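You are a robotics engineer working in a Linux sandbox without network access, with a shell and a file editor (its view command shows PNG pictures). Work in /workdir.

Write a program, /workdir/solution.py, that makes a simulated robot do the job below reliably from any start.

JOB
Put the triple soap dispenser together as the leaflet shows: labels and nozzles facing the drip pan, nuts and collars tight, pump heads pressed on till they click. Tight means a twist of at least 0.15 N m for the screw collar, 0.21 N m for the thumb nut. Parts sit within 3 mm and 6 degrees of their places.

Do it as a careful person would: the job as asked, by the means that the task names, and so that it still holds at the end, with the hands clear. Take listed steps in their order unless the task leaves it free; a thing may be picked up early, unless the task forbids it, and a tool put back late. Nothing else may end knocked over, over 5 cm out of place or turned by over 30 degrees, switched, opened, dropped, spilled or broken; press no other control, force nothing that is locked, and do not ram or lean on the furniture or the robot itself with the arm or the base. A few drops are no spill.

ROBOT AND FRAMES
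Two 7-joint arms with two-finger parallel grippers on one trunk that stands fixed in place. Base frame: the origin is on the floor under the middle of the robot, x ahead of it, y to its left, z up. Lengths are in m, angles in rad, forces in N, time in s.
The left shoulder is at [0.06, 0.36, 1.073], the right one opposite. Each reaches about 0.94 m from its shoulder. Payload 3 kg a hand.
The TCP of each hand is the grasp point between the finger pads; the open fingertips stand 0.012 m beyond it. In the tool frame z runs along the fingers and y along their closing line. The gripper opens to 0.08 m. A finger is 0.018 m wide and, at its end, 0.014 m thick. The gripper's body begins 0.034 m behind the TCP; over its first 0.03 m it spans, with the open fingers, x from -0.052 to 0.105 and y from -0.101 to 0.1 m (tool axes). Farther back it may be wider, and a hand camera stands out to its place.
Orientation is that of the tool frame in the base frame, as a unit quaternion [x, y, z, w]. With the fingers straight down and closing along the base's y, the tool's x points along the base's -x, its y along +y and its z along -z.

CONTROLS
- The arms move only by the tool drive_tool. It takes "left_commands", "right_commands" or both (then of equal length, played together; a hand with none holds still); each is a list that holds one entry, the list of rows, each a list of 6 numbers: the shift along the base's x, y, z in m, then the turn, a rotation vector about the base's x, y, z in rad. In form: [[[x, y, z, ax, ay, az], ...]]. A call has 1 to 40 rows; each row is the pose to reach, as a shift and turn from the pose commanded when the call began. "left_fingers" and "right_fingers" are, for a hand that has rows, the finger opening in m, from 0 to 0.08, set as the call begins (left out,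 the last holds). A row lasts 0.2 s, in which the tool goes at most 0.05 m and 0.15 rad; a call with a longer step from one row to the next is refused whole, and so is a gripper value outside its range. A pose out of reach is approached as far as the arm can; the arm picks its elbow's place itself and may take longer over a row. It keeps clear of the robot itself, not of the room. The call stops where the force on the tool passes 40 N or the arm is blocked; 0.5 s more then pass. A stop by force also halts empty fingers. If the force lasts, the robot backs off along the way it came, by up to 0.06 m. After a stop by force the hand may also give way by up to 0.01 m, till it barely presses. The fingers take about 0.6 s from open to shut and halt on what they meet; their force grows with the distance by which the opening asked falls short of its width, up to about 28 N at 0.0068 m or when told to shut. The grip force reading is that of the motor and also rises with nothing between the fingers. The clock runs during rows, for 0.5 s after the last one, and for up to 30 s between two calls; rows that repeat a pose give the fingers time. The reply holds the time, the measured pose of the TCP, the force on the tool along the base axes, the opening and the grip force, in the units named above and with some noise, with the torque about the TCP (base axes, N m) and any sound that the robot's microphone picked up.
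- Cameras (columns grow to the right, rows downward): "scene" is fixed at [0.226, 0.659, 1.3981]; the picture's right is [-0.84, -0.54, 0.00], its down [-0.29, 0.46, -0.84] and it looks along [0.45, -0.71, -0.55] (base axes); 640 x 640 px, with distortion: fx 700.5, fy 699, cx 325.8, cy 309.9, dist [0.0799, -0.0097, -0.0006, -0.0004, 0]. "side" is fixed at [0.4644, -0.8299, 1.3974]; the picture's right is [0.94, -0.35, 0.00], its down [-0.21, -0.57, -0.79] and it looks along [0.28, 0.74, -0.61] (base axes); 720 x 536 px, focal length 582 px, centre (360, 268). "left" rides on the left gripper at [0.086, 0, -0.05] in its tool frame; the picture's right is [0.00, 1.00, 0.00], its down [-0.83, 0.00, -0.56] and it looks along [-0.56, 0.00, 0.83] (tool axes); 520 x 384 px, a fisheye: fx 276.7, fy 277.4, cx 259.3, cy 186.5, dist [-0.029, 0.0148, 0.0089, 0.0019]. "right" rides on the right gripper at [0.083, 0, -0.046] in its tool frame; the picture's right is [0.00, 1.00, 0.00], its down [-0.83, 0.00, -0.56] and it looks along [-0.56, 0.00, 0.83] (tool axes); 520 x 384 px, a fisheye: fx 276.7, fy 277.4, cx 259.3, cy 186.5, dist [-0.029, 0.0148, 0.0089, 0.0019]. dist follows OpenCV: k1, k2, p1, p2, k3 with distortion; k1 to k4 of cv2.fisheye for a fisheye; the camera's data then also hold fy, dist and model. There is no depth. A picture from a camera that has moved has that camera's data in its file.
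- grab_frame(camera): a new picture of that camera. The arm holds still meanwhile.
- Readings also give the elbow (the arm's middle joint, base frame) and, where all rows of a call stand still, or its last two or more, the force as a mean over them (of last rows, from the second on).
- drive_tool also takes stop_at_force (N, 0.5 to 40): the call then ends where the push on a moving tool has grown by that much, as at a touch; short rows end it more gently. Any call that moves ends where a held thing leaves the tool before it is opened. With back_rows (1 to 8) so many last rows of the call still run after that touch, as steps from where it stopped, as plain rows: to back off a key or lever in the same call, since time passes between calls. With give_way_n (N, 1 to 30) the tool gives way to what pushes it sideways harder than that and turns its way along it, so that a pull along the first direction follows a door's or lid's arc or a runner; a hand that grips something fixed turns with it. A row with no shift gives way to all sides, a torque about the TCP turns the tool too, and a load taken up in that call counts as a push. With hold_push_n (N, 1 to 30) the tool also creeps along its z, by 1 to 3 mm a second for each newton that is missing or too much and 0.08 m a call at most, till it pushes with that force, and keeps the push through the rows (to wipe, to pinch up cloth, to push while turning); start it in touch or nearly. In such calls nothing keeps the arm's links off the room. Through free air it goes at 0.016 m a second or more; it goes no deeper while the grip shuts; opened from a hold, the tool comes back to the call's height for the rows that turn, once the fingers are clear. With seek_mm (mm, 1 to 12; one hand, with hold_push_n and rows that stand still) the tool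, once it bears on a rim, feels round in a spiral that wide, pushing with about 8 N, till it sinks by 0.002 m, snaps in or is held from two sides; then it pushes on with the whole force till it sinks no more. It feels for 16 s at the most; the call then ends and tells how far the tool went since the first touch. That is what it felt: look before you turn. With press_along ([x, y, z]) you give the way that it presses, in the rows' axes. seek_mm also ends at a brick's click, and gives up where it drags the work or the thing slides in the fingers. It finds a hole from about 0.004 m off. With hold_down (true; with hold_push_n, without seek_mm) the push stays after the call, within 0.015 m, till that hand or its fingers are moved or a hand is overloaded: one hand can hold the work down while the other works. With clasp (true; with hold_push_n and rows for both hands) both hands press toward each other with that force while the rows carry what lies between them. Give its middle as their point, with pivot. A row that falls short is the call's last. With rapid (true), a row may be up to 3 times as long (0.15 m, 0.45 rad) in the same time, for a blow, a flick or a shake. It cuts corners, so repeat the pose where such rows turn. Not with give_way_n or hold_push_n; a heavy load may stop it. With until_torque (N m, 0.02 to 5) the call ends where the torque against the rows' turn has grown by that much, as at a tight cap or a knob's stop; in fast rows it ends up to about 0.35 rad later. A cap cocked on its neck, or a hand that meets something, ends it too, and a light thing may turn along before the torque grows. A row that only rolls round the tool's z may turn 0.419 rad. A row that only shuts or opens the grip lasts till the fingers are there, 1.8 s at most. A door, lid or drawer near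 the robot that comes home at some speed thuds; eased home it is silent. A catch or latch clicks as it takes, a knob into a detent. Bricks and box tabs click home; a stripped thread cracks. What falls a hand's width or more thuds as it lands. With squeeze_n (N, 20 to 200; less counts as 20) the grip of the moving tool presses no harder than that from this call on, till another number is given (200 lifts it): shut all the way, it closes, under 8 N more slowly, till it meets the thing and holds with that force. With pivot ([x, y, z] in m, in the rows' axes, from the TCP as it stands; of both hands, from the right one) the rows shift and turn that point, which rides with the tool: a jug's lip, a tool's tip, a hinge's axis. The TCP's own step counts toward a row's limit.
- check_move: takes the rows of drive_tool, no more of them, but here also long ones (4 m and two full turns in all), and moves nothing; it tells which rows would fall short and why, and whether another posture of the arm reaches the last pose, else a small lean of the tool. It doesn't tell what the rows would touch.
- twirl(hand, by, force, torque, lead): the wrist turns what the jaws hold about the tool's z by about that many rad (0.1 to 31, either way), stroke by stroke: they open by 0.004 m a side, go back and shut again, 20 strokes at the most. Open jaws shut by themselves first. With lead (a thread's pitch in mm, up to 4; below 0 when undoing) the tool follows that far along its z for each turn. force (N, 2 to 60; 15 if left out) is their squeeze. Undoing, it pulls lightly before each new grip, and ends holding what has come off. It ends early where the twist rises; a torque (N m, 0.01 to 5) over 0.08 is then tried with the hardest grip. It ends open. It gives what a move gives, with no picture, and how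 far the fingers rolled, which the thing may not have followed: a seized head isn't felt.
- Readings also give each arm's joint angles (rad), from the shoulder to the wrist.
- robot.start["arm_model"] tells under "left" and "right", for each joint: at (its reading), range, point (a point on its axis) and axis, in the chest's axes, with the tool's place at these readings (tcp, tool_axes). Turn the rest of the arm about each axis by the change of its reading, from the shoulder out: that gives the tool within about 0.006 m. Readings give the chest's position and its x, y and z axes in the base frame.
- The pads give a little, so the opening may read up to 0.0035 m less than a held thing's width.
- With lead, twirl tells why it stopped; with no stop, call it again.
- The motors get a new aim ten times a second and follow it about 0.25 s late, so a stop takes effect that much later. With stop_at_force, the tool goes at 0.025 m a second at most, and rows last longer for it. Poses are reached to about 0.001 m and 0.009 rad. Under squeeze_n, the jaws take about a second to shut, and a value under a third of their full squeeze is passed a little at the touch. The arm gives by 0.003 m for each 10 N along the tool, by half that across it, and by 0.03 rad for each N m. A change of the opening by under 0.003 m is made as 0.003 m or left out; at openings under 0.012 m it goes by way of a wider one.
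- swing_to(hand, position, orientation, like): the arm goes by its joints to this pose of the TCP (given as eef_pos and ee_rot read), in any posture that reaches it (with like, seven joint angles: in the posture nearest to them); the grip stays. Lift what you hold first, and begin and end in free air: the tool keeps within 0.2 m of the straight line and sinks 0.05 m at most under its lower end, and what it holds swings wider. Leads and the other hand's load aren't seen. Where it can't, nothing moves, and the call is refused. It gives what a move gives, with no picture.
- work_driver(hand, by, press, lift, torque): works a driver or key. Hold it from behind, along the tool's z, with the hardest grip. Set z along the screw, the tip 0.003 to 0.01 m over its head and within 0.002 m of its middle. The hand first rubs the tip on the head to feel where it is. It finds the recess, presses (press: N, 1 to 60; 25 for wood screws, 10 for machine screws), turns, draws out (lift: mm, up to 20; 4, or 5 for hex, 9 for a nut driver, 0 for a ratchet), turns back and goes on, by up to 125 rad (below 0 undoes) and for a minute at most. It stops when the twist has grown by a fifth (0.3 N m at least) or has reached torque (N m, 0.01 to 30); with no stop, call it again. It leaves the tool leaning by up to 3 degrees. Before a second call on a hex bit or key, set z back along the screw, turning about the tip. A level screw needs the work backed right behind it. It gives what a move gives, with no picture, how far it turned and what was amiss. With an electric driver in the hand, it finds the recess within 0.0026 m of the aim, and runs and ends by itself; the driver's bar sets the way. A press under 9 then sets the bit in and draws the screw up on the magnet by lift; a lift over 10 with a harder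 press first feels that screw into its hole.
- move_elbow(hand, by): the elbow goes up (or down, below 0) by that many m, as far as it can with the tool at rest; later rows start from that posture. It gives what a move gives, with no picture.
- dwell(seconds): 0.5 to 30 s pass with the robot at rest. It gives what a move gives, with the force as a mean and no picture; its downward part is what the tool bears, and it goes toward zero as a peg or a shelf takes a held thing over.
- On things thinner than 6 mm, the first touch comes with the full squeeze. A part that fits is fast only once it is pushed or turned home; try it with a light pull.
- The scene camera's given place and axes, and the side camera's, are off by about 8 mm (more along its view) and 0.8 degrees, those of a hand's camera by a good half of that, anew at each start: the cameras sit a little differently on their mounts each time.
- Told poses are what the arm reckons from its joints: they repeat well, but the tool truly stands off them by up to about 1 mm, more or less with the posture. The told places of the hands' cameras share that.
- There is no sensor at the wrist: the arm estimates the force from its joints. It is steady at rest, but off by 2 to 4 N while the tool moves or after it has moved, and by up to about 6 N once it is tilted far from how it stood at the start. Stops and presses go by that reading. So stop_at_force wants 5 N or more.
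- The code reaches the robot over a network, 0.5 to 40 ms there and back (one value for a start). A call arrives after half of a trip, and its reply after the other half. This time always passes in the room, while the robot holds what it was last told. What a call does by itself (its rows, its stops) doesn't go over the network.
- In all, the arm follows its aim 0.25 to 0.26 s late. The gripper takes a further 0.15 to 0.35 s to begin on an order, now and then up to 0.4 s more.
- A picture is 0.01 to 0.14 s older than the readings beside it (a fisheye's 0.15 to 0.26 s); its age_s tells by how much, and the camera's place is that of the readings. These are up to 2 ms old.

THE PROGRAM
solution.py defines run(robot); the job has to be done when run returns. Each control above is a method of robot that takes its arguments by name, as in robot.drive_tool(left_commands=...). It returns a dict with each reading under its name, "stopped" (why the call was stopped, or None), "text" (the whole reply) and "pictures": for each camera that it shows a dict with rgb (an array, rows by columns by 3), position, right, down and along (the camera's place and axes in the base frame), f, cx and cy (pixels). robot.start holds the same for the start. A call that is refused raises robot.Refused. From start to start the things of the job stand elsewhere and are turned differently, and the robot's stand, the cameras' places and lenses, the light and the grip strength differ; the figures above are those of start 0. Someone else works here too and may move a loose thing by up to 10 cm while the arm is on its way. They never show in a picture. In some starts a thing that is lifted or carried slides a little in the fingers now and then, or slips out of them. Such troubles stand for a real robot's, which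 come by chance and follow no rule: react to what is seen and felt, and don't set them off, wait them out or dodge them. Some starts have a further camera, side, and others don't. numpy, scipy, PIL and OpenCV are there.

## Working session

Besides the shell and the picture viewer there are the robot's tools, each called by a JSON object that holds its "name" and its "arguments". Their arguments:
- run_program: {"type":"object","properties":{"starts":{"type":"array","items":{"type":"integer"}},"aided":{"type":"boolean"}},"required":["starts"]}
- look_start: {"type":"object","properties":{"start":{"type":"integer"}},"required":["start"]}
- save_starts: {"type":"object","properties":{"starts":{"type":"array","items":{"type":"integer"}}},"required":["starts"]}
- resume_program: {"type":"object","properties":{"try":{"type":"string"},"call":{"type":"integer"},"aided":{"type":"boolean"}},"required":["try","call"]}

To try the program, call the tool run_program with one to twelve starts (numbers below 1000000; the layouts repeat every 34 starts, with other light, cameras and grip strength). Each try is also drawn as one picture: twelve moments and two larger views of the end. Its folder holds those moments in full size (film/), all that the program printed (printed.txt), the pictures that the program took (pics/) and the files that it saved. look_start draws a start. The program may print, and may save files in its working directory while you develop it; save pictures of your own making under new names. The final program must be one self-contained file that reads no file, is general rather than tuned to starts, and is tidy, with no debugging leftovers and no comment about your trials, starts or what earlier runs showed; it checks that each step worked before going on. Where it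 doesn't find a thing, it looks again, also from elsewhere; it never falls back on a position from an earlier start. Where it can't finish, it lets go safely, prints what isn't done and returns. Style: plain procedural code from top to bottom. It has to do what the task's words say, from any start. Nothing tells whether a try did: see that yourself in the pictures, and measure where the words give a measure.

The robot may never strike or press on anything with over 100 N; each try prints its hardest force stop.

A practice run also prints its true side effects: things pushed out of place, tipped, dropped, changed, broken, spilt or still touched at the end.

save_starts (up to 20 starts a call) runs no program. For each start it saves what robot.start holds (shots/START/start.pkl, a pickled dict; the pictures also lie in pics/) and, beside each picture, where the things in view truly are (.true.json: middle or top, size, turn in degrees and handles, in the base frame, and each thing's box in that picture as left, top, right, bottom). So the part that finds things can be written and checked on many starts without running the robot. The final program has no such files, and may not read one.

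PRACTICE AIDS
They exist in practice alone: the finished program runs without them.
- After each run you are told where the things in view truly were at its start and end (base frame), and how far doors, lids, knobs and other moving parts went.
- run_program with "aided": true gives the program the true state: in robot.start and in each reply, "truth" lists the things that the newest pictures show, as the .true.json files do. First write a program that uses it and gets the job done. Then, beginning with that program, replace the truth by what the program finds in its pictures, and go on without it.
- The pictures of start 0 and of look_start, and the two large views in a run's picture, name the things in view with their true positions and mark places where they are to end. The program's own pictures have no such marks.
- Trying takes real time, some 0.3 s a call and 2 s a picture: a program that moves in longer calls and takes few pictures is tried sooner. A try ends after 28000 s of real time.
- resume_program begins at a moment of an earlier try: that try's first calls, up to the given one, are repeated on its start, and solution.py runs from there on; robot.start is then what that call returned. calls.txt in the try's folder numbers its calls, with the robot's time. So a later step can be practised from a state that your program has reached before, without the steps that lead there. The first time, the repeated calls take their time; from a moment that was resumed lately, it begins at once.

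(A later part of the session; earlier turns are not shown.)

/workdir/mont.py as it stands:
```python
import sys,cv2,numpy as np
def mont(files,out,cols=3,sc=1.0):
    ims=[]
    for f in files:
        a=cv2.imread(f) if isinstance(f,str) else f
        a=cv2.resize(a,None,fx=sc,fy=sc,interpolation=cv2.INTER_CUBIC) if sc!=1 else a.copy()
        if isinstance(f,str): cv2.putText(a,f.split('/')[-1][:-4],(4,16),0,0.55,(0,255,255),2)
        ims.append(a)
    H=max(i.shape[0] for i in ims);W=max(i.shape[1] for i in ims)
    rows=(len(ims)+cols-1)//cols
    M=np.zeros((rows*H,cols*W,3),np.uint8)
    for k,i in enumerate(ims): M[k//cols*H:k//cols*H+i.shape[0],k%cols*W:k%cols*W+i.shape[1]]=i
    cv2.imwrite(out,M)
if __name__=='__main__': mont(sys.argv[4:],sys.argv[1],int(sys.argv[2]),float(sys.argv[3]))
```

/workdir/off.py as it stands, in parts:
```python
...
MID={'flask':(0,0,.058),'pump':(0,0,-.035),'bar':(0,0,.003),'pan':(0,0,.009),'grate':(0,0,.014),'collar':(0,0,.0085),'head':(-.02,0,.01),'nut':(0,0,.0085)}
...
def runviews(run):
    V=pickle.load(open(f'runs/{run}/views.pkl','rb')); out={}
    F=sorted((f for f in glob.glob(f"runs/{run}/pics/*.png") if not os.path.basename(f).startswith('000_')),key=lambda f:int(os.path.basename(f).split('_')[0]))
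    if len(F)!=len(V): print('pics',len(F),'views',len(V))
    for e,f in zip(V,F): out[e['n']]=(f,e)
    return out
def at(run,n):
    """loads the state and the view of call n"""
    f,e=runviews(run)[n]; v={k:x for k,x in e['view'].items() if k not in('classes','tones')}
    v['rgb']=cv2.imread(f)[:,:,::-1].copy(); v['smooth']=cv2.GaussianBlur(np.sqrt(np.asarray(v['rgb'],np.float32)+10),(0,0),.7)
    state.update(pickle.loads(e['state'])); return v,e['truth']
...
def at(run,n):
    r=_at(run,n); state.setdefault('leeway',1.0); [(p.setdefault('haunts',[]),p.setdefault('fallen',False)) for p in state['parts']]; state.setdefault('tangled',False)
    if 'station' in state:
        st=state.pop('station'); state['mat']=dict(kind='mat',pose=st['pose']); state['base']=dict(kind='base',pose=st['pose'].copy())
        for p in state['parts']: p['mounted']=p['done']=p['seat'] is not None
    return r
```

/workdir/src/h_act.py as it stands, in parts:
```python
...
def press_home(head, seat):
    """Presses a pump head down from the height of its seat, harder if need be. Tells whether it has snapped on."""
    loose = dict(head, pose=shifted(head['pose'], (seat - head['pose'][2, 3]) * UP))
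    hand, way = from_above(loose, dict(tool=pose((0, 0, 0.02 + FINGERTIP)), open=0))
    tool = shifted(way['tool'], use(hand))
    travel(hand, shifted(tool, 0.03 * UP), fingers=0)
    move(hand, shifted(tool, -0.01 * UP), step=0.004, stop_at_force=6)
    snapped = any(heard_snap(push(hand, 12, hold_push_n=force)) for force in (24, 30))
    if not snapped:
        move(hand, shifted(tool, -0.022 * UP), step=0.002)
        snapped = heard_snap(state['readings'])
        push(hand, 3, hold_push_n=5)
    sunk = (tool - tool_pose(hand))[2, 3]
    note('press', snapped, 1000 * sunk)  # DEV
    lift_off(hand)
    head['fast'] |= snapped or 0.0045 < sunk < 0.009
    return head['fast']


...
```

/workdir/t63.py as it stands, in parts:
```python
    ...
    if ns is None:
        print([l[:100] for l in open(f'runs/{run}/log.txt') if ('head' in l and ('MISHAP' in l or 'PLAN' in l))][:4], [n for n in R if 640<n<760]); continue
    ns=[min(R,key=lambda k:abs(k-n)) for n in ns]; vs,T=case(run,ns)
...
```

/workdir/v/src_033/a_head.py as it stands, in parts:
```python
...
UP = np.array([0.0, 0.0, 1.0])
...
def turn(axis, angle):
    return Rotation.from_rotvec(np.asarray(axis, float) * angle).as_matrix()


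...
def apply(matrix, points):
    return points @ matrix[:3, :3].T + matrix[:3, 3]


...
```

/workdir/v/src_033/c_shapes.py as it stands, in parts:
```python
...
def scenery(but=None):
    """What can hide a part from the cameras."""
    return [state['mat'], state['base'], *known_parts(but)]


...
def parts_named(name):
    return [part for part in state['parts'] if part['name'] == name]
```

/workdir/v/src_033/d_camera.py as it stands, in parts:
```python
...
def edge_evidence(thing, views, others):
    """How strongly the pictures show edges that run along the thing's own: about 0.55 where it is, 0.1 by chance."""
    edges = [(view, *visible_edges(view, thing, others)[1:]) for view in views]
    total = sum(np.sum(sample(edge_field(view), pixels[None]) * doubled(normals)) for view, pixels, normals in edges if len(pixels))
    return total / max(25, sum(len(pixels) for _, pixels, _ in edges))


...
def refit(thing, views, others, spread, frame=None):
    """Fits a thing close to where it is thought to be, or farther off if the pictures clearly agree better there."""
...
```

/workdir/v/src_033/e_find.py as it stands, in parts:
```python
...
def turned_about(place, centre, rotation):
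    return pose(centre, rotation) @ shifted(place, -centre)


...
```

```bash
cd /workdir && cat fake.py; for s in 137 141 153 138; do echo == $s; grep -n -E "finish|FAKE|fake|confirm head" runs/036_start$s/log.txt | tail -22 | cut -c1-170; done
```

```text
_finish_off = finish_off
_FK = []
def finish_off(head, collar):
    if not _FK and int(1e6 * state['bias']['right'][0]) % 2:
        note('FAKE')
        head['pose'] = turned_about(head['pose'], head['pose'][:3, 3], turn(UP, 0.2 if int(1e6 * state['bias']['right'][1]) % 2 else -0.2))
    _FK.append(1)
    return _finish_off(head, collar)
== 137
232:785 t1672 confirm head 0.69 0.97 0.47 [0.068 -0.032 0.019] TRUTH(err [0.223 0.009 -0.143] tilt 1/1 dyaw 0)
236:813 t1715 confirm head 0.57 0.94 0.41 [-0.478 -0.196 0.232] TRUTH(err [1.2 0.5 1.7] tilt 1/0 dyaw 0)
239:821 t1731 confirm head 0.67 0.79 0.47 [0.426 0.007 -0.043] TRUTH(err [0.528 -0.511 0.549] tilt 1/0 dyaw 0)
240:825 t1736 confirm head 0.62 0.89 0.35 [-0.3 1.1 0.2] TRUTH(err [0.196 0.527 0.593] tilt 3/0 dyaw 0)
244:839 t1753 confirm head 0.62 0.91 0.51 [0.282 0.217 -0.012] TRUTH(err [-0.290 -1.001 0.255] tilt 1/2 dyaw 0)
248:864 t1784 confirm head 0.65 0.94 0.43 [-0.080 0.674 0.033] TRUTH(err [0.262 -0.365 -0.103] tilt 1/0 dyaw 0)
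251:869 t1796 confirm head 0.63 0.80 0.45 [0.617 0.047 -0.045] TRUTH(err [0.518 -0.278 0.404] tilt 1/0 dyaw 0)
252:873 t1801 confirm head 0.59 0.92 0.33 [-0.224 0.540 0.113] TRUTH(err [0.285 0.224 0.421] tilt 2/0 dyaw 0)
256:886 t1817 confirm head 0.57 0.97 0.40 [-0.433 0.706 0.073] TRUTH(err [0.483 0.531 -0.455] tilt 2/3 dyaw 1)
260:911 t1850 confirm head 0.53 0.97 0.34 [0.506 -0.784 -0.077] TRUTH(err [0.144 0.189 0.120] tilt 1/0 dyaw 1)
262:911 t1850 FAKE
263:911 t1850 finish 11.05 False TRUTH(err [0.5 -3.8 0.1] tilt 1/0 dyaw 12)
265:936 t1887 confirm head 0.48 0.86 0.23 [-0.657 -0.608 0.287] TRUTH(err [-0.5 -4.4 0.5] tilt 1/0 dyaw 12)
266:936 t1887 finish -0.58 False TRUTH(err [-0.5 -4.4 0.5] tilt 1/0 dyaw 12)
274:965 t1926 confirm head 0.43 0.81 0.27 [-0.489 -0.370 0.176] TRUTH(err [-0.4 -3.6 0.4] tilt 0/0 dyaw 11)
275:965 t1926 finish -0.99 True TRUTH(err [-0.4 -3.6 0.4] tilt 0/0 dyaw 11)
276:965 t1926 finish 0.03323 False TRUTH(err [0.161 -0.069 -0.119] tilt 1/0 dyaw 0)
286:997 t1967 confirm head 0.69 0.94 0.49 [0.407 -0.299 0.293] TRUTH(err [0.244 -0.269 0.204] tilt 0/0 dyaw 1)
287:997 t1967 finish -0.60 True TRUTH(err [0.244 -0.269 0.204] tilt 0/0 dyaw 1)
288:997 t1967 finish 0.13 False TRUTH(err [-0.043 -0.027 0.201] tilt 1/0 dyaw 0)
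294:1028 t2011 confirm head 0.57 0.94 0.44 [-0.324 0.541 0.134] TRUTH(err [1.1 1.4 1.9] tilt 1/0 dyaw -0)
295:1028 t2011 finish -0.45 True TRUTH(err [1.1 1.4 1.9] tilt 1/0 dyaw -0)
== 141
246:785 t1667 confirm head 0.81 0.88 0.54 [0.194 -1.017 -0.018] TRUTH(err [-0.8 0.2 -1.3] tilt 0/1 dyaw -0)
250:814 t1710 confirm head 0.63 0.96 0.39 [0.040 0.359 0.303] TRUTH(err [0.898 0.531 0.258] tilt 0/0 dyaw -0)
253:822 t1726 confirm head 0.64 0.84 0.51 [-0.060 -0.091 -0.048] TRUTH(err [0.132 0.372 0.131] tilt 1/0 dyaw 0)
254:826 t1731 confirm head 0.57 0.92 0.39 [-0.275 0.433 0.042] TRUTH(err [-0.151 0.781 0.077] tilt 2/0 dyaw 0)
258:840 t1748 confirm head 0.65 0.91 0.52 [0.343 -0.269 -0.076] TRUTH(err [0.179 0.468 -0.223] tilt 1/2 dyaw 0)
262:865 t1781 confirm head 0.70 0.95 0.46 [-0.405 -0.395 0.068] TRUTH(err [0.307 0.527 -0.360] tilt 0/0 dyaw -0)
265:870 t1790 confirm head 0.71 0.86 0.50 [0.473 0.538 -0.007] TRUTH(err [0.3 1.2 -0.7] tilt 0/0 dyaw 0)
266:874 t1795 confirm head 0.54 0.96 0.39 [-0.408 0.470 0.779] TRUTH(err [-0.1 1.5 0.0] tilt 2/0 dyaw 1)
270:887 t1811 confirm head 0.68 0.96 0.46 [0.254 0.377 0.014] TRUTH(err [0.251 0.841 -0.933] tilt 2/3 dyaw 1)
274:912 t1843 confirm head 0.63 0.94 0.40 [0.220 -0.298 0.095] TRUTH(err [0.604 0.501 -0.087] tilt 1/0 dyaw 1)
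276:912 t1843 FAKE
277:912 t1843 finish 11.09 False TRUTH(err [1.0 -3.5 -0.1] tilt 1/0 dyaw 12)
279:936 t1878 confirm head 0.43 0.82 0.23 [-0.342 -0.235 0.132] TRUTH(err [0.3 -3.9 0.2] tilt 0/0 dyaw 12)
280:936 t1878 finish -0.42 False TRUTH(err [0.3 -3.9 0.2] tilt 0/0 dyaw 12)
288:966 t1917 confirm head 0.47 0.88 0.24 [0.142 0.089 -0.137] TRUTH(err [-0.1 -3.7 -0.0] tilt 0/0 dyaw 11)
289:966 t1917 finish -0.13 True TRUTH(err [-0.1 -3.7 -0.0] tilt 0/0 dyaw 11)
290:966 t1917 finish -0.15 False TRUTH(err [-0.066 0.526 -0.404] tilt 0/0 dyaw -0)
299:996 t1957 confirm head 0.64 0.94 0.45 [-0.475 0.141 0.311] TRUTH(err [-0.127 0.386 -0.040] tilt 0/0 dyaw 1)
300:996 t1957 finish -0.75 True TRUTH(err [-0.127 0.386 -0.040] tilt 0/0 dyaw 1)
301:996 t1957 finish 0.60 False TRUTH(err [0.652 0.309 -0.214] tilt 0/0 dyaw -0)
312:1032 t2006 confirm head 0.56 0.96 0.40 [-0.531 -0.156 0.300] TRUTH(err [0.444 0.582 0.569] tilt 1/0 dyaw 1)
313:1032 t2006 finish -0.10 True TRUTH(err [0.444 0.582 0.569] tilt 1/0 dyaw 1)
== 153
241:830 t1843 confirm head 0.66 0.91 0.52 [0.0292 -0.0316 -0.0285] TRUTH(err [0.440 0.820 0.828] tilt 2/3 dyaw 1)
245:855 t1874 confirm head 0.48 0.95 0.33 [-0.325 -0.028 0.013] TRUTH(err [0.594 0.597 0.561] tilt 1/0 dyaw 2)
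250:876 t1910 confirm head 0.66 0.81 0.48 [0.096 0.088 0.006] TRUTH(err [0.3 1.3 0.6] tilt 0/0 dyaw 0)
251:880 t1915 confirm head 0.52 0.95 0.23 [-0.195 0.355 0.078] TRUTH(err [0.1 1.7 0.5] tilt 1/0 dyaw 0)
255:893 t1932 confirm head 0.62 1.00 0.41 [0.263 0.583 0.036] TRUTH(err [1.037 0.956 0.572] tilt 1/1 dyaw -1)
259:918 t1965 confirm head 0.67 0.92 0.46 [-0.137 -0.359 0.464] TRUTH(err [0.805 0.788 0.912] tilt 1/0 dyaw -0)
261:918 t1965 FAKE
262:918 t1965 finish 12.09 False TRUTH(err [1.3 -3.2 0.9] tilt 1/0 dyaw 11)
264:942 t1999 confirm head 0.42 0.80 0.25 [0.247 -0.170 0.121] TRUTH(err [0.0 -3.0 0.9] tilt 1/0 dyaw 11)
265:942 t1999 finish -0.39 False TRUTH(err [0.0 -3.0 0.9] tilt 1/0 dyaw 11)
274:972 t2038 confirm head 0.54 0.92 0.37 [0.261 0.349 0.065] TRUTH(err [0.686 0.483 1.052] tilt 0/0 dyaw 2)
275:972 t2038 finish -9.42 True TRUTH(err [0.686 0.483 1.052] tilt 0/0 dyaw 2)
277:996 t2072 confirm head 0.70 0.92 0.45 [-0.201 -0.180 -0.135] TRUTH(err [0.139 0.182 0.898] tilt 1/0 dyaw 0)
278:996 t2072 finish -0.53 False TRUTH(err [0.139 0.182 0.898] tilt 1/0 dyaw 0)
288:1028 t2113 confirm head 0.51 0.94 0.31 [0.105 0.134 0.166] TRUTH(err [-0.1 -0.4 1.3] tilt 1/0 dyaw 3)
289:1028 t2113 finish -1.34 True TRUTH(err [-0.1 -0.4 1.3] tilt 1/0 dyaw 3)
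290:1028 t2113 finish -0.29 False TRUTH(err [0.255 0.895 0.522] tilt 1/0 dyaw 2)
300:1060 t2155 confirm head 0.63 0.95 0.45 [-0.295 -0.434 0.297] TRUTH(err [-0.140 0.865 0.644] tilt 0/0 dyaw 0)
301:1060 t2155 finish -1.61 True TRUTH(err [-0.140 0.865 0.644] tilt 0/0 dyaw 0)
302:1060 t2155 finish -0.31 False TRUTH(err [0.4 1.3 0.7] tilt 2/0 dyaw 1)
314:1097 t2206 confirm head 0.54 0.96 0.39 [-0.323 0.524 0.106] TRUTH(err [-0.512 0.232 0.452] tilt 1/0 dyaw 1)
315:1097 t2206 finish -0.85 True TRUTH(err [-0.512 0.232 0.452] tilt 1/0 dyaw 1)
== 138
261:873 t1794 confirm head 0.62 0.84 0.45 [-0.071 0.286 -0.027] TRUTH(err [0.144 0.532 0.872] tilt 0/0 dyaw 1)
262:877 t1799 confirm head 0.58 0.93 0.34 [0.031 0.485 0.129] TRUTH(err [0.163 0.980 0.868] tilt 2/0 dyaw 1)
266:891 t1817 confirm head 0.75 0.91 0.52 [-0.365 -0.074 -0.053] TRUTH(err [0.567 -0.292 0.709] tilt 1/1 dyaw 1)
270:916 t1849 confirm head 0.70 0.95 0.46 [0.541 -0.427 0.166] TRUTH(err [-0.265 0.318 0.709] tilt 0/0 dyaw -0)
273:921 t1861 confirm head 0.73 0.89 0.46 [0.377 0.887 0.049] TRUTH(err [0.3 1.1 0.5] tilt 1/0 dyaw 0)
274:925 t1866 confirm head 0.40 0.97 0.26 [-0.113 0.012 -0.014] TRUTH(err [0.205 1.038 0.335] tilt 1/0 dyaw 0)
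278:938 t1882 confirm head 0.71 0.91 0.42 [0.789 -0.190 -0.047] TRUTH(err [-0.139 0.611 0.768] tilt 2/4 dyaw 2)
282:963 t1915 confirm head 0.68 0.97 0.40 [0.300 -0.571 -0.069] TRUTH(err [0.033 0.493 0.369] tilt 1/0 dyaw 1)
284:963 t1915 FAKE
285:963 t1915 finish -12.63 False TRUTH(err [0.6 4.5 0.4] tilt 1/0 dyaw -11)
287:987 t1949 confirm head 0.68 0.93 0.43 [0.133 -1.047 0.425] TRUTH(err [0.589 0.361 0.600] tilt 1/0 dyaw -1)
288:987 t1949 finish 10.00 False TRUTH(err [0.589 0.361 0.600] tilt 1/0 dyaw -1)
290:1012 t1984 confirm head 0.70 0.95 0.45 [0.309 0.143 -0.039] TRUTH(err [0.636 0.822 0.622] tilt 0/0 dyaw -1)
291:1012 t1984 finish 0.53 False TRUTH(err [0.636 0.822 0.622] tilt 0/0 dyaw -1)
303:1046 t2028 confirm head 0.61 0.95 0.41 [-0.106 0.135 0.026] TRUTH(err [0.440 0.941 0.592] tilt 0/0 dyaw -0)
304:1046 t2028 finish 1.08 True TRUTH(err [0.440 0.941 0.592] tilt 0/0 dyaw -0)
305:1046 t2028 finish -1.08 False TRUTH(err [-0.259 0.433 0.662] tilt 0/0 dyaw -0)
311:1073 t2064 confirm head 0.73 0.94 0.45 [-0.066 -0.224 0.088] TRUTH(err [-0.175 0.976 0.652] tilt 0/0 dyaw 0)
312:1073 t2064 finish -1.49 True TRUTH(err [-0.175 0.976 0.652] tilt 0/0 dyaw 0)
313:1073 t2064 finish -0.67 False TRUTH(err [0.4 0.6 1.3] tilt 1/0 dyaw 0)
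323:1108 t2114 confirm head 0.57 0.96 0.42 [-0.289 -0.198 0.065] TRUTH(err [-0.306 0.815 0.974] tilt 1/0 dyaw 1)
324:1108 t2114 finish -1.46 True TRUTH(err [-0.306 0.815 0.974] tilt 1/0 dyaw 1)
```

```bash
cd /workdir && cat > t64.py <<'EOF'
from off import *
import re
# confirm on heads with wrong yaws: for each 'confirm head' after check_base (3 views)
def views_for(run,n):
    R=runviews(run); ns=[k for k in R if k<=n][-3:]
    vs=[at(run,k)[0] for k in ns]; v,T=at(run,ns[-1]); return vs,T
def dyaw(p,T):
    c=apply(p['pose'],np.array(MID['head'])); t=min([t for t in T if t['name']=='pump head'],key=lambda t:np.linalg.norm(c-t['centre']))
    return (np.degrees(np.arctan2(p['pose'][1,0],p['pose'][0,0]))-t['yaw']-90+180)%360-180
for run in sys.argv[1:]:
    L=open(f'runs/{run}/log.txt').read().split('\n')
    for i,l in enumerate(L):
        if ' finish ' in l and 'confirm head' in L[i-1]:
            n=int(l.split()[0]); vs,T=views_for(run,n)
            tool=vs[-1]['tool']
            # the head being finished: the one whose confirm was logged
            k=sum(1 for m in L[:i] if ' finish ' in m and ' True ' in m and abs(float(m.split()[3]))<3.4)
            heads=sorted([p for p in parts_named('head')],key=lambda p:p['pose'][1,3])
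            for head in heads[::-1][k:k+1] if 0 else heads:
                out=[]
                for fake in (0,.12,-.2,.3):
                    h=dict(head,pose=turned_about(head['pose'],head['pose'][:3,3],turn(UP,fake))); others=scenery(h)
                    res=[]
                    for yaw in (0,.15,-.15,.3,-.3):
                        tr=dict(h,pose=turned_about(h['pose'],h['pose'][:3,3],turn(UP,yaw)))
                        sh=refit(tr,vs,others,(.002,.002,.002,.08,.08,.04)); res.append((sh,edge_evidence(tr,vs,others),dyaw(tr,T)))
                    b=max(res,key=lambda r:r[0]); b2=max(res,key=lambda r:r[1])
                    out.append('%.2f/%.2f/%3.0f>%.2f/%.2f/%3.0f,%3.0f'%(*res[0],*b,b2[2]))
                print(run[-3:],n,'%.2f'%head['pose'][1,3],' | '.join(out),flush=True)
            if sum(1 for m in L[:i+1] if ' finish ' in m)>3: break
EOF
export OMP_NUM_THREADS=1; (python t64.py 036_start137 036_start153 > v/a.txt & python t64.py 036_start141 036_start138 > v/b.txt; wait); cat v/a.txt v/b.txt
```

```text
137 936 -0.07 0.48/0.23/ 12>0.69/0.41/  0, -0 | 0.52/0.22/ 19>0.65/0.40/  1,  1 | 0.70/0.41/  0>0.70/0.41/  0, -0 | 0.47/0.19/ 29>0.48/0.19/ 38, 12
137 936 0.00 0.59/0.38/  0>0.59/0.38/  0,  0 | 0.60/0.37/  1>0.60/0.37/  1,  1 | 0.40/0.23/-11>0.64/0.37/  1,  1 | 0.43/0.20/ 17>0.59/0.38/  0,  0
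137 936 0.07 0.76/0.47/  0>0.76/0.47/  0,  0 | 0.61/0.43/  4>0.72/0.46/ -1, -1 | 0.50/0.27/-11>0.74/0.47/ -0, -0 | 0.47/0.26/ 17>0.76/0.47/  0,  0
137 965 -0.07 0.42/0.27/ 11>0.62/0.42/  0,  0 | 0.43/0.24/ 18>0.61/0.41/  1,  1 | 0.61/0.42/  1>0.61/0.42/  1,  1 | 0.45/0.22/ 29>0.45/0.22/ 29, 11
137 965 0.00 0.65/0.42/  0>0.65/0.42/  0,  0 | 0.62/0.41/  1>0.66/0.41/ -1, -1 | 0.48/0.26/-11>0.66/0.42/ -0, -0 | 0.43/0.22/ 17>0.65/0.42/  0,  0
137 965 0.07 0.66/0.42/  0>0.66/0.42/  0,  0 | 0.66/0.41/  2>0.66/0.41/  2, -1 | 0.47/0.25/-11>0.67/0.41/  2,  2 | 0.49/0.24/ 17>0.66/0.42/  0,  0
137 997 -0.07 0.41/0.19/ 11>0.59/0.36/  1,  1 | 0.44/0.17/ 18>0.58/0.36/  1,  1 | 0.61/0.36/  0>0.61/0.36/  0,  0 | 0.43/0.17/ 28>0.46/0.16/ 20, 11
137 997 0.00 0.70/0.48/  1>0.70/0.48/  1,  0 | 0.69/0.48/  1>0.69/0.48/  1,  0 | 0.41/0.26/-10>0.70/0.48/  1,  0 | 0.49/0.26/ 18>0.70/0.48/  1,  1
137 997 0.07 0.70/0.46/  0>0.70/0.46/  0,  0 | 0.62/0.45/  2>0.68/0.46/ -1, -1 | 0.57/0.41/ -2>0.64/0.45/  1,  1 | 0.41/0.25/ 17>0.70/0.46/  0,  0
153 942 -0.07 0.43/0.24/ 11>0.60/0.40/  0,  0 | 0.45/0.22/ 18>0.61/0.40/  0,  0 | 0.60/0.40/ -0>0.61/0.39/  0, -0 | 0.43/0.20/ 28>0.43/0.20/ 28, 11
153 942 0.00 0.56/0.38/  1>0.63/0.41/ -1, -1 | 0.58/0.38/  1>0.60/0.41/ -0, -0 | 0.40/0.24/-10>0.61/0.41/ -0, -0 | 0.39/0.19/ 18>0.56/0.38/  1,  1
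153 942 0.07 0.62/0.41/  0>0.63/0.40/ -2,  0 | 0.60/0.39/  2>0.66/0.42/ -1, -1 | 0.55/0.37/ -4>0.66/0.42/ -1, -1 | 0.46/0.22/ 18>0.62/0.41/  0,  0
153 972 -0.07 0.40/0.23/ 11>0.58/0.39/  1,  1 | 0.37/0.23/ 18>0.58/0.40/  1,  1 | 0.53/0.37/ -0>0.59/0.38/  1,  1 | 0.41/0.19/ 28>0.41/0.19/ 28, 11
153 972 0.00 0.53/0.37/  1>0.63/0.39/ -1, -1 | 0.51/0.36/  1>0.61/0.38/ -1,  0 | 0.36/0.22/-10>0.61/0.39/ -1, -1 | 0.39/0.18/ 19>0.53/0.37/  1,  1
153 972 0.07 0.58/0.39/  0>0.58/0.39/  0, -3 | 0.58/0.36/  3>0.60/0.41/ -1, -1 | 0.43/0.24/-11>0.61/0.41/ -1, -1 | 0.46/0.23/ 18>0.58/0.39/  0,  0
153 996 -0.07 0.70/0.45/  0>0.70/0.45/  0,  0 | 0.71/0.44/  1>0.71/0.44/  1, -0 | 0.45/0.24/-10>0.70/0.46/  0,  0 | 0.44/0.23/ 18>0.70/0.45/  0,  0
153 996 0.00 0.63/0.41/ -0>0.63/0.41/ -0, -0 | 0.56/0.39/  0>0.62/0.40/ -1, -0 | 0.46/0.26/-11>0.63/0.41/ -1, -1 | 0.38/0.18/ 18>0.62/0.41/ -0, -0
153 996 0.07 0.64/0.42/  1>0.64/0.42/  1,  1 | 0.61/0.40/  2>0.70/0.43/ -1, -1 | 0.47/0.24/-11>0.66/0.42/ -1, -1 | 0.47/0.23/ 18>0.64/0.42/  1,  1
141 936 -0.07 0.45/0.23/ 12>0.63/0.36/  1,  0 | 0.40/0.19/ 19>0.63/0.36/  1,  1 | 0.62/0.37/  1>0.62/0.37/  1,  1 | 0.43/0.16/ 29>0.45/0.23/ 12, 12
141 936 0.00 0.61/0.40/ -0>0.61/0.39/ -1, -0 | 0.56/0.39/  0>0.62/0.40/ -1, -1 | 0.45/0.26/-12>0.59/0.40/  0,  0 | 0.44/0.21/ 17>0.61/0.40/ -0, -0
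141 936 0.07 0.64/0.44/ -0>0.64/0.44/ -0, -0 | 0.60/0.40/  2>0.65/0.43/ -1, -1 | 0.45/0.25/-12>0.66/0.44/ -1, -1 | 0.48/0.25/ 17>0.64/0.44/ -0, -0
141 966 -0.07 0.47/0.23/ 11>0.63/0.40/  0,  0 | 0.45/0.21/ 18>0.63/0.40/  0,  0 | 0.62/0.40/ -0>0.62/0.40/ -0, -0 | 0.44/0.19/ 29>0.47/0.23/ 11, 11
141 966 0.00 0.66/0.40/ -0>0.66/0.40/ -0, -0 | 0.60/0.39/  1>0.67/0.39/ -1, -1 | 0.45/0.25/-11>0.61/0.38/ -2,  1 | 0.46/0.21/ 17>0.66/0.40/ -0, -0
141 966 0.07 0.71/0.44/  0>0.71/0.44/  0,  0 | 0.61/0.43/  2>0.68/0.44/ -1, -1 | 0.49/0.26/-11>0.73/0.44/ -1, -1 | 0.45/0.27/ 17>0.71/0.44/  0,  0
141 996 -0.07 0.47/0.38/  2>0.62/0.43/ -1,  0 | 0.37/0.22/ 18>0.54/0.44/  0,  0 | 0.55/0.44/ -0>0.60/0.43/ -1, -0 | 0.35/0.22/ 28>0.41/0.20/ 45, 11
141 996 0.00 0.64/0.45/  1>0.67/0.45/  0,  1 | 0.64/0.45/  1>0.64/0.45/  1,  1 | 0.64/0.44/ -0>0.65/0.45/  1,  1 | 0.51/0.25/ 18>0.64/0.45/  1,  1
141 996 0.07 0.60/0.46/ -0>0.61/0.44/ -1, -0 | 0.59/0.44/  1>0.59/0.44/  1,  1 | 0.44/0.29/-11>0.62/0.45/  1, -1 | 0.42/0.26/ 17>0.60/0.46/ -0, -0
138 987 -0.07 0.48/0.24/-11>0.76/0.45/ -1, -1 | 0.75/0.45/ -1>0.75/0.45/ -1, -1 | 0.47/0.20/-23>0.74/0.45/ -1, -1 | 0.70/0.45/ -0>0.76/0.45/ -1, -1
138 987 0.00 0.68/0.42/ -1>0.68/0.42/ -1, -1 | 0.66/0.40/  0>0.67/0.42/ -1, -1 | 0.53/0.26/-12>0.68/0.41/ -0, -0 | 0.48/0.22/ 17>0.68/0.42/ -1, -1
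138 987 0.07 0.74/0.43/  0>0.74/0.43/  0,  0 | 0.69/0.40/  2>0.71/0.43/ -1, -1 | 0.51/0.25/-11>0.72/0.43/ -1, -1 | 0.52/0.25/ 17>0.74/0.43/  0,  0
138 1012 -0.07 0.69/0.45/ -1>0.70/0.44/  0, -1 | 0.70/0.45/  0>0.70/0.45/  0,  0 | 0.49/0.24/-13>0.69/0.45/ -0, -0 | 0.41/0.23/ 16>0.69/0.44/  0, -1
138 1012 0.00 0.72/0.42/ -1>0.72/0.42/ -1, -1 | 0.63/0.40/  1>0.70/0.41/ -1, -1 | 0.51/0.25/-12>0.72/0.42/ -1, -1 | 0.51/0.23/ 16>0.72/0.42/ -1, -1
138 1012 0.07 0.77/0.46/  0>0.77/0.46/  0,  0 | 0.66/0.41/  3>0.77/0.46/ -1, -1 | 0.63/0.40/ -5>0.72/0.45/ -2, -2 | 0.50/0.26/ 17>0.77/0.46/  0,  0
138 1046 -0.07 0.60/0.41/ -0>0.65/0.41/  1, -0 | 0.65/0.41/  1>0.65/0.41/  1,  1 | 0.45/0.24/-12>0.65/0.41/  1,  1 | 0.44/0.22/ 17>0.64/0.41/  1, -0
138 1046 0.00 0.62/0.40/ -0>0.66/0.38/ -2, -0 | 0.62/0.39/  1>0.69/0.39/ -1, -1 | 0.47/0.25/-12>0.64/0.38/ -2,  0 | 0.55/0.24/ 16>0.62/0.40/ -0, -0
138 1046 0.07 0.77/0.46/  0>0.77/0.46/  0,  0 | 0.69/0.43/  2>0.74/0.45/ -1, -1 | 0.60/0.35/ -6>0.72/0.44/  2, -2 | 0.51/0.25/ 17>0.77/0.46/  0,  0
```

```bash
cd /workdir && grep -n -E "PLAN head|MISHAP" runs/032_start102/log.txt | cut -c1-150 | tail -20; echo; sed -n '/PLAN head/,$p' runs/032_start102/log.txt | cut -c1-170 | head -70
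```

```text
276:1054 t2235 MISHAP the head slipped out of the fingers
278:1071 t2259 MISHAP there is no way to move the head
280:1088 t2301 MISHAP there is no way to move the head
282:1105 t2343 MISHAP there is no way to move the head
284:1122 t2380 MISHAP there is no way to move the head
286:1139 t2420 MISHAP there is no way to move the head
288:1156 t2458 MISHAP there is no way to move the head
290:1173 t2497 MISHAP there is no way to move the head
292:1190 t2535 MISHAP there is no way to move the head
294:1207 t2576 MISHAP there is no way to move the head
296:1224 t2615 MISHAP there is no way to move the head
298:1241 t2652 MISHAP there is no way to move the head
300:1258 t2690 MISHAP there is no way to move the head
302:1275 t2729 MISHAP there is no way to move the head
304:1292 t2765 MISHAP there is no way to move the head
306:1309 t2803 MISHAP there is no way to move the head
308:1326 t2843 MISHAP there is no way to move the head
310:1343 t2882 MISHAP there is no way to move the head
312:1360 t2924 MISHAP there is no way to move the head
314:1377 t2966 MISHAP there is no way to move the head

752 t1683 PLAN head right 0.20 seat [0.000 -0.000 -1.000 0.729 -0.420 0.768] [0.000 0.000 -1.000 0.765 -0.028 0.919] 0.0233
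757 t1693 confirm head 0.69 0.74 0.51 [-0.542 -0.097 -0.029] 
761 t1698 confirm head 0.64 0.87 0.38 [-0.118 0.377 0.198] 
762 t1700 gripped head 0.0224 0.0233 38.30 [1.2 1.1 1.1]
768 t1708 held head 0.54 [0.734 -0.257 -0.016] [-0.4 1.9 -1.7]  0.0224
770 t1710 lowered head 6.58 True [0.0000 0.0000]
771 t1710 STOP drive_tool stopped in row 3 (right hand): the force on the tool passed its limit at 40 N (the readings are from after the stop); the commanded pose is now 
771 t1712 sought head [-0.3 0.1 5.7]
775 t1714 held head 0.47 [-1.8 -0.1 -2.0] [-0.8 -6.4 -0.3]  0.0224
777 t1717 lowered head 2.64 True [2.0 0.0]
795 t1738 base 0.82 [0.213 0.137 -0.013] -0.01198 [0.765 -0.099 0.749]
795 t1738 confirm head 0.13 0.64 0.00872 [0.742 0.239 -0.083] 
795 t1738 MISHAP the head is not where it was
811 t1758 found head 0.10 
811 t1758 found head 0.16 
830 t1789 found head 0.13 
830 t1789 found head 0.13 
846 t1816 found head 0 
846 t1816 found head 0.15 
868 t1856 found head 0.12 
868 t1856 found head 0.12 
868 t1856 PLAN head right 0.29 seat [0.000 0.000 -1.000 0.632 -0.442 0.767] [0.000 0.000 -1.000 0.746 -0.029 0.920] 0.0628
876 t1881 confirm head 0.64 0.82 0.51 [0.232 0.601 -0.009] 
880 t1885 confirm head 0.60 0.94 0.38 [0.152 0.707 0.099] 
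882 t1888 gripped head 0.0628 0.0628 38.10 [0.8 1.7 0.6]
888 t1896 held head 0.60 [0.195 -0.143 -0.376] [0.092 -0.453 -0.301]  0.0628
890 t1898 lowered head 23.09 True [0.0000 0.0000]
894 t1918 sought head [3.2 -5.3 22.3]
898 t1920 held head 0.51 [2.2 -0.2 -2.4] [-0.012 -1.012 -0.084]  0.0628
900 t1922 lowered head 19.68 True [2.0 0.0]
903 t1941 sought head [2.3 -4.3 18.1]
906 t1959 sought head [1.8 -0.9 17.6]
910 t1962 held head 0.53 [-0.0 0.4 -2.0] [1.0 -3.5 -3.4]  0.063
912 t1964 lowered head 21.58 True [0.9 -1.6]
915 t1982 sought head [-0.7 -4.0 20.4]
919 t1985 held head 0.53 [0.171 -0.014 -0.052] [0.146 -0.279 -0.150]  0.063
921 t1987 lowered head 21.14 True [0.0 2.5]
923 t2005 sought head [-0.3 2.8 20.4]
927 t2007 held head 0.54 [0.044 -0.004 -0.558] [0.155 -0.477 -0.400]  0.0632
929 t2010 lowered head 20.49 True [0.0 -2.5]
931 t2027 sought head [3.6 2.8 16.5]
932 t2027 STOP drive_tool stopped in row 3 (right hand): it sank and bears again, or is held from two sides; the commanded pose is now the measured one
932 t2037 sought head [4.8 9.7 -19.3]
933 t2038 MISHAP the head did not go into its seat
939 t2047 held head 0.32 [0.5 -0.3 -2.0] [0.5 1.1 -0.5]  0.0628
941 t2050 lowered head 3.56 True [0.0000 0.0000]
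945 t2054 confirm head 0.25 0.36 0.20 [-1.1 0.5 -0.1] 
945 t2054 MISHAP the head is not where it was
962 t2075 base 0.70 [-0.215 0.281 -0.007] -0.04239 [0.765 -0.098 0.749]
978 t2095 found head 0.52 
978 t2095 PLAN head right 1.24 seat [-0.003 0.208 -0.978 0.811 -0.389 0.765] [-0.001 0.208 -0.978 0.745 -0.028 0.916] 0.0628
983 t2129 confirm head 0.63 0.84 0.47 [-0.169 -0.133 -0.078] 
987 t2134 confirm head 0.43 0.90 0.33 [-0.333 0.398 0.158] 
988 t2136 gripped head 0.0628 0.0628 38.20 [0.200 1.100 0.700]
994 t2145 held head 0.43 [0.349 -0.074 -0.218] [0.134 -0.335 -0.443]  0.0628
996 t2148 lowered head 7.53 True [0.0000 0.0000]
997 t2148 STOP drive_tool stopped in row 3 (right hand): it sank and bears again, or is held from two sides; the commanded pose is now the measured one
997 t2158 sought head [-3.2 -0.2 0.3]
1015 t2180 base 0.79 [0.033 -0.110 -0.009] 0.0333 [0.765 -0.099 0.749]
1015 t2180 confirm head 0.56 0.92 0.42 [-2.9 -1.6 0.2] 
1020 t2186 HEARD drive_tool heard: snap stops so far: 1, the hardest at 40 N
1023 t2191 press True 5.36
1040 t2213 base 0.72 [-0.116 0.026 -0.010] -0.12 [0.765 -0.099 0.749]
1040 t2213 confirm head 0.58 0.94 0.43 [1.1 -0.8 1.1] 
1040 t2213 home head True 1.10
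1040 t2213 PLAN head right 0.90 seat [0.031 0.102 -0.994 0.655 -0.437 0.766] [-0.184 0.097 -0.978 0.764 -0.099 0.916] 0.0233
1045 t2223 confirm head 0.61 0.77 0.47 [-0.507 -0.040 -0.013] 
1049 t2227 confirm head 0.52 0.96 0.30 [-0.493 0.030 0.504] 
1051 t2230 gripped head 0.0224 0.0233 37.90 [0.900 -0.400 0.900]
1054 t2232 HEARD drive_tool heard: thud stops so far: 1, the hardest at 40 N stopped in 
```

```bash
cd /workdir && grep -h "PLAN head" runs/03[2-6]*/log.txt | awk '{print $7, $NF}' | sort | uniq -c
```

```text
     14 seat 0.0084
     32 seat 0.0233
     72 seat 0.0628
      1 spare 0.0195
      5 spare 0.0233
      6 spare 0.0628
```

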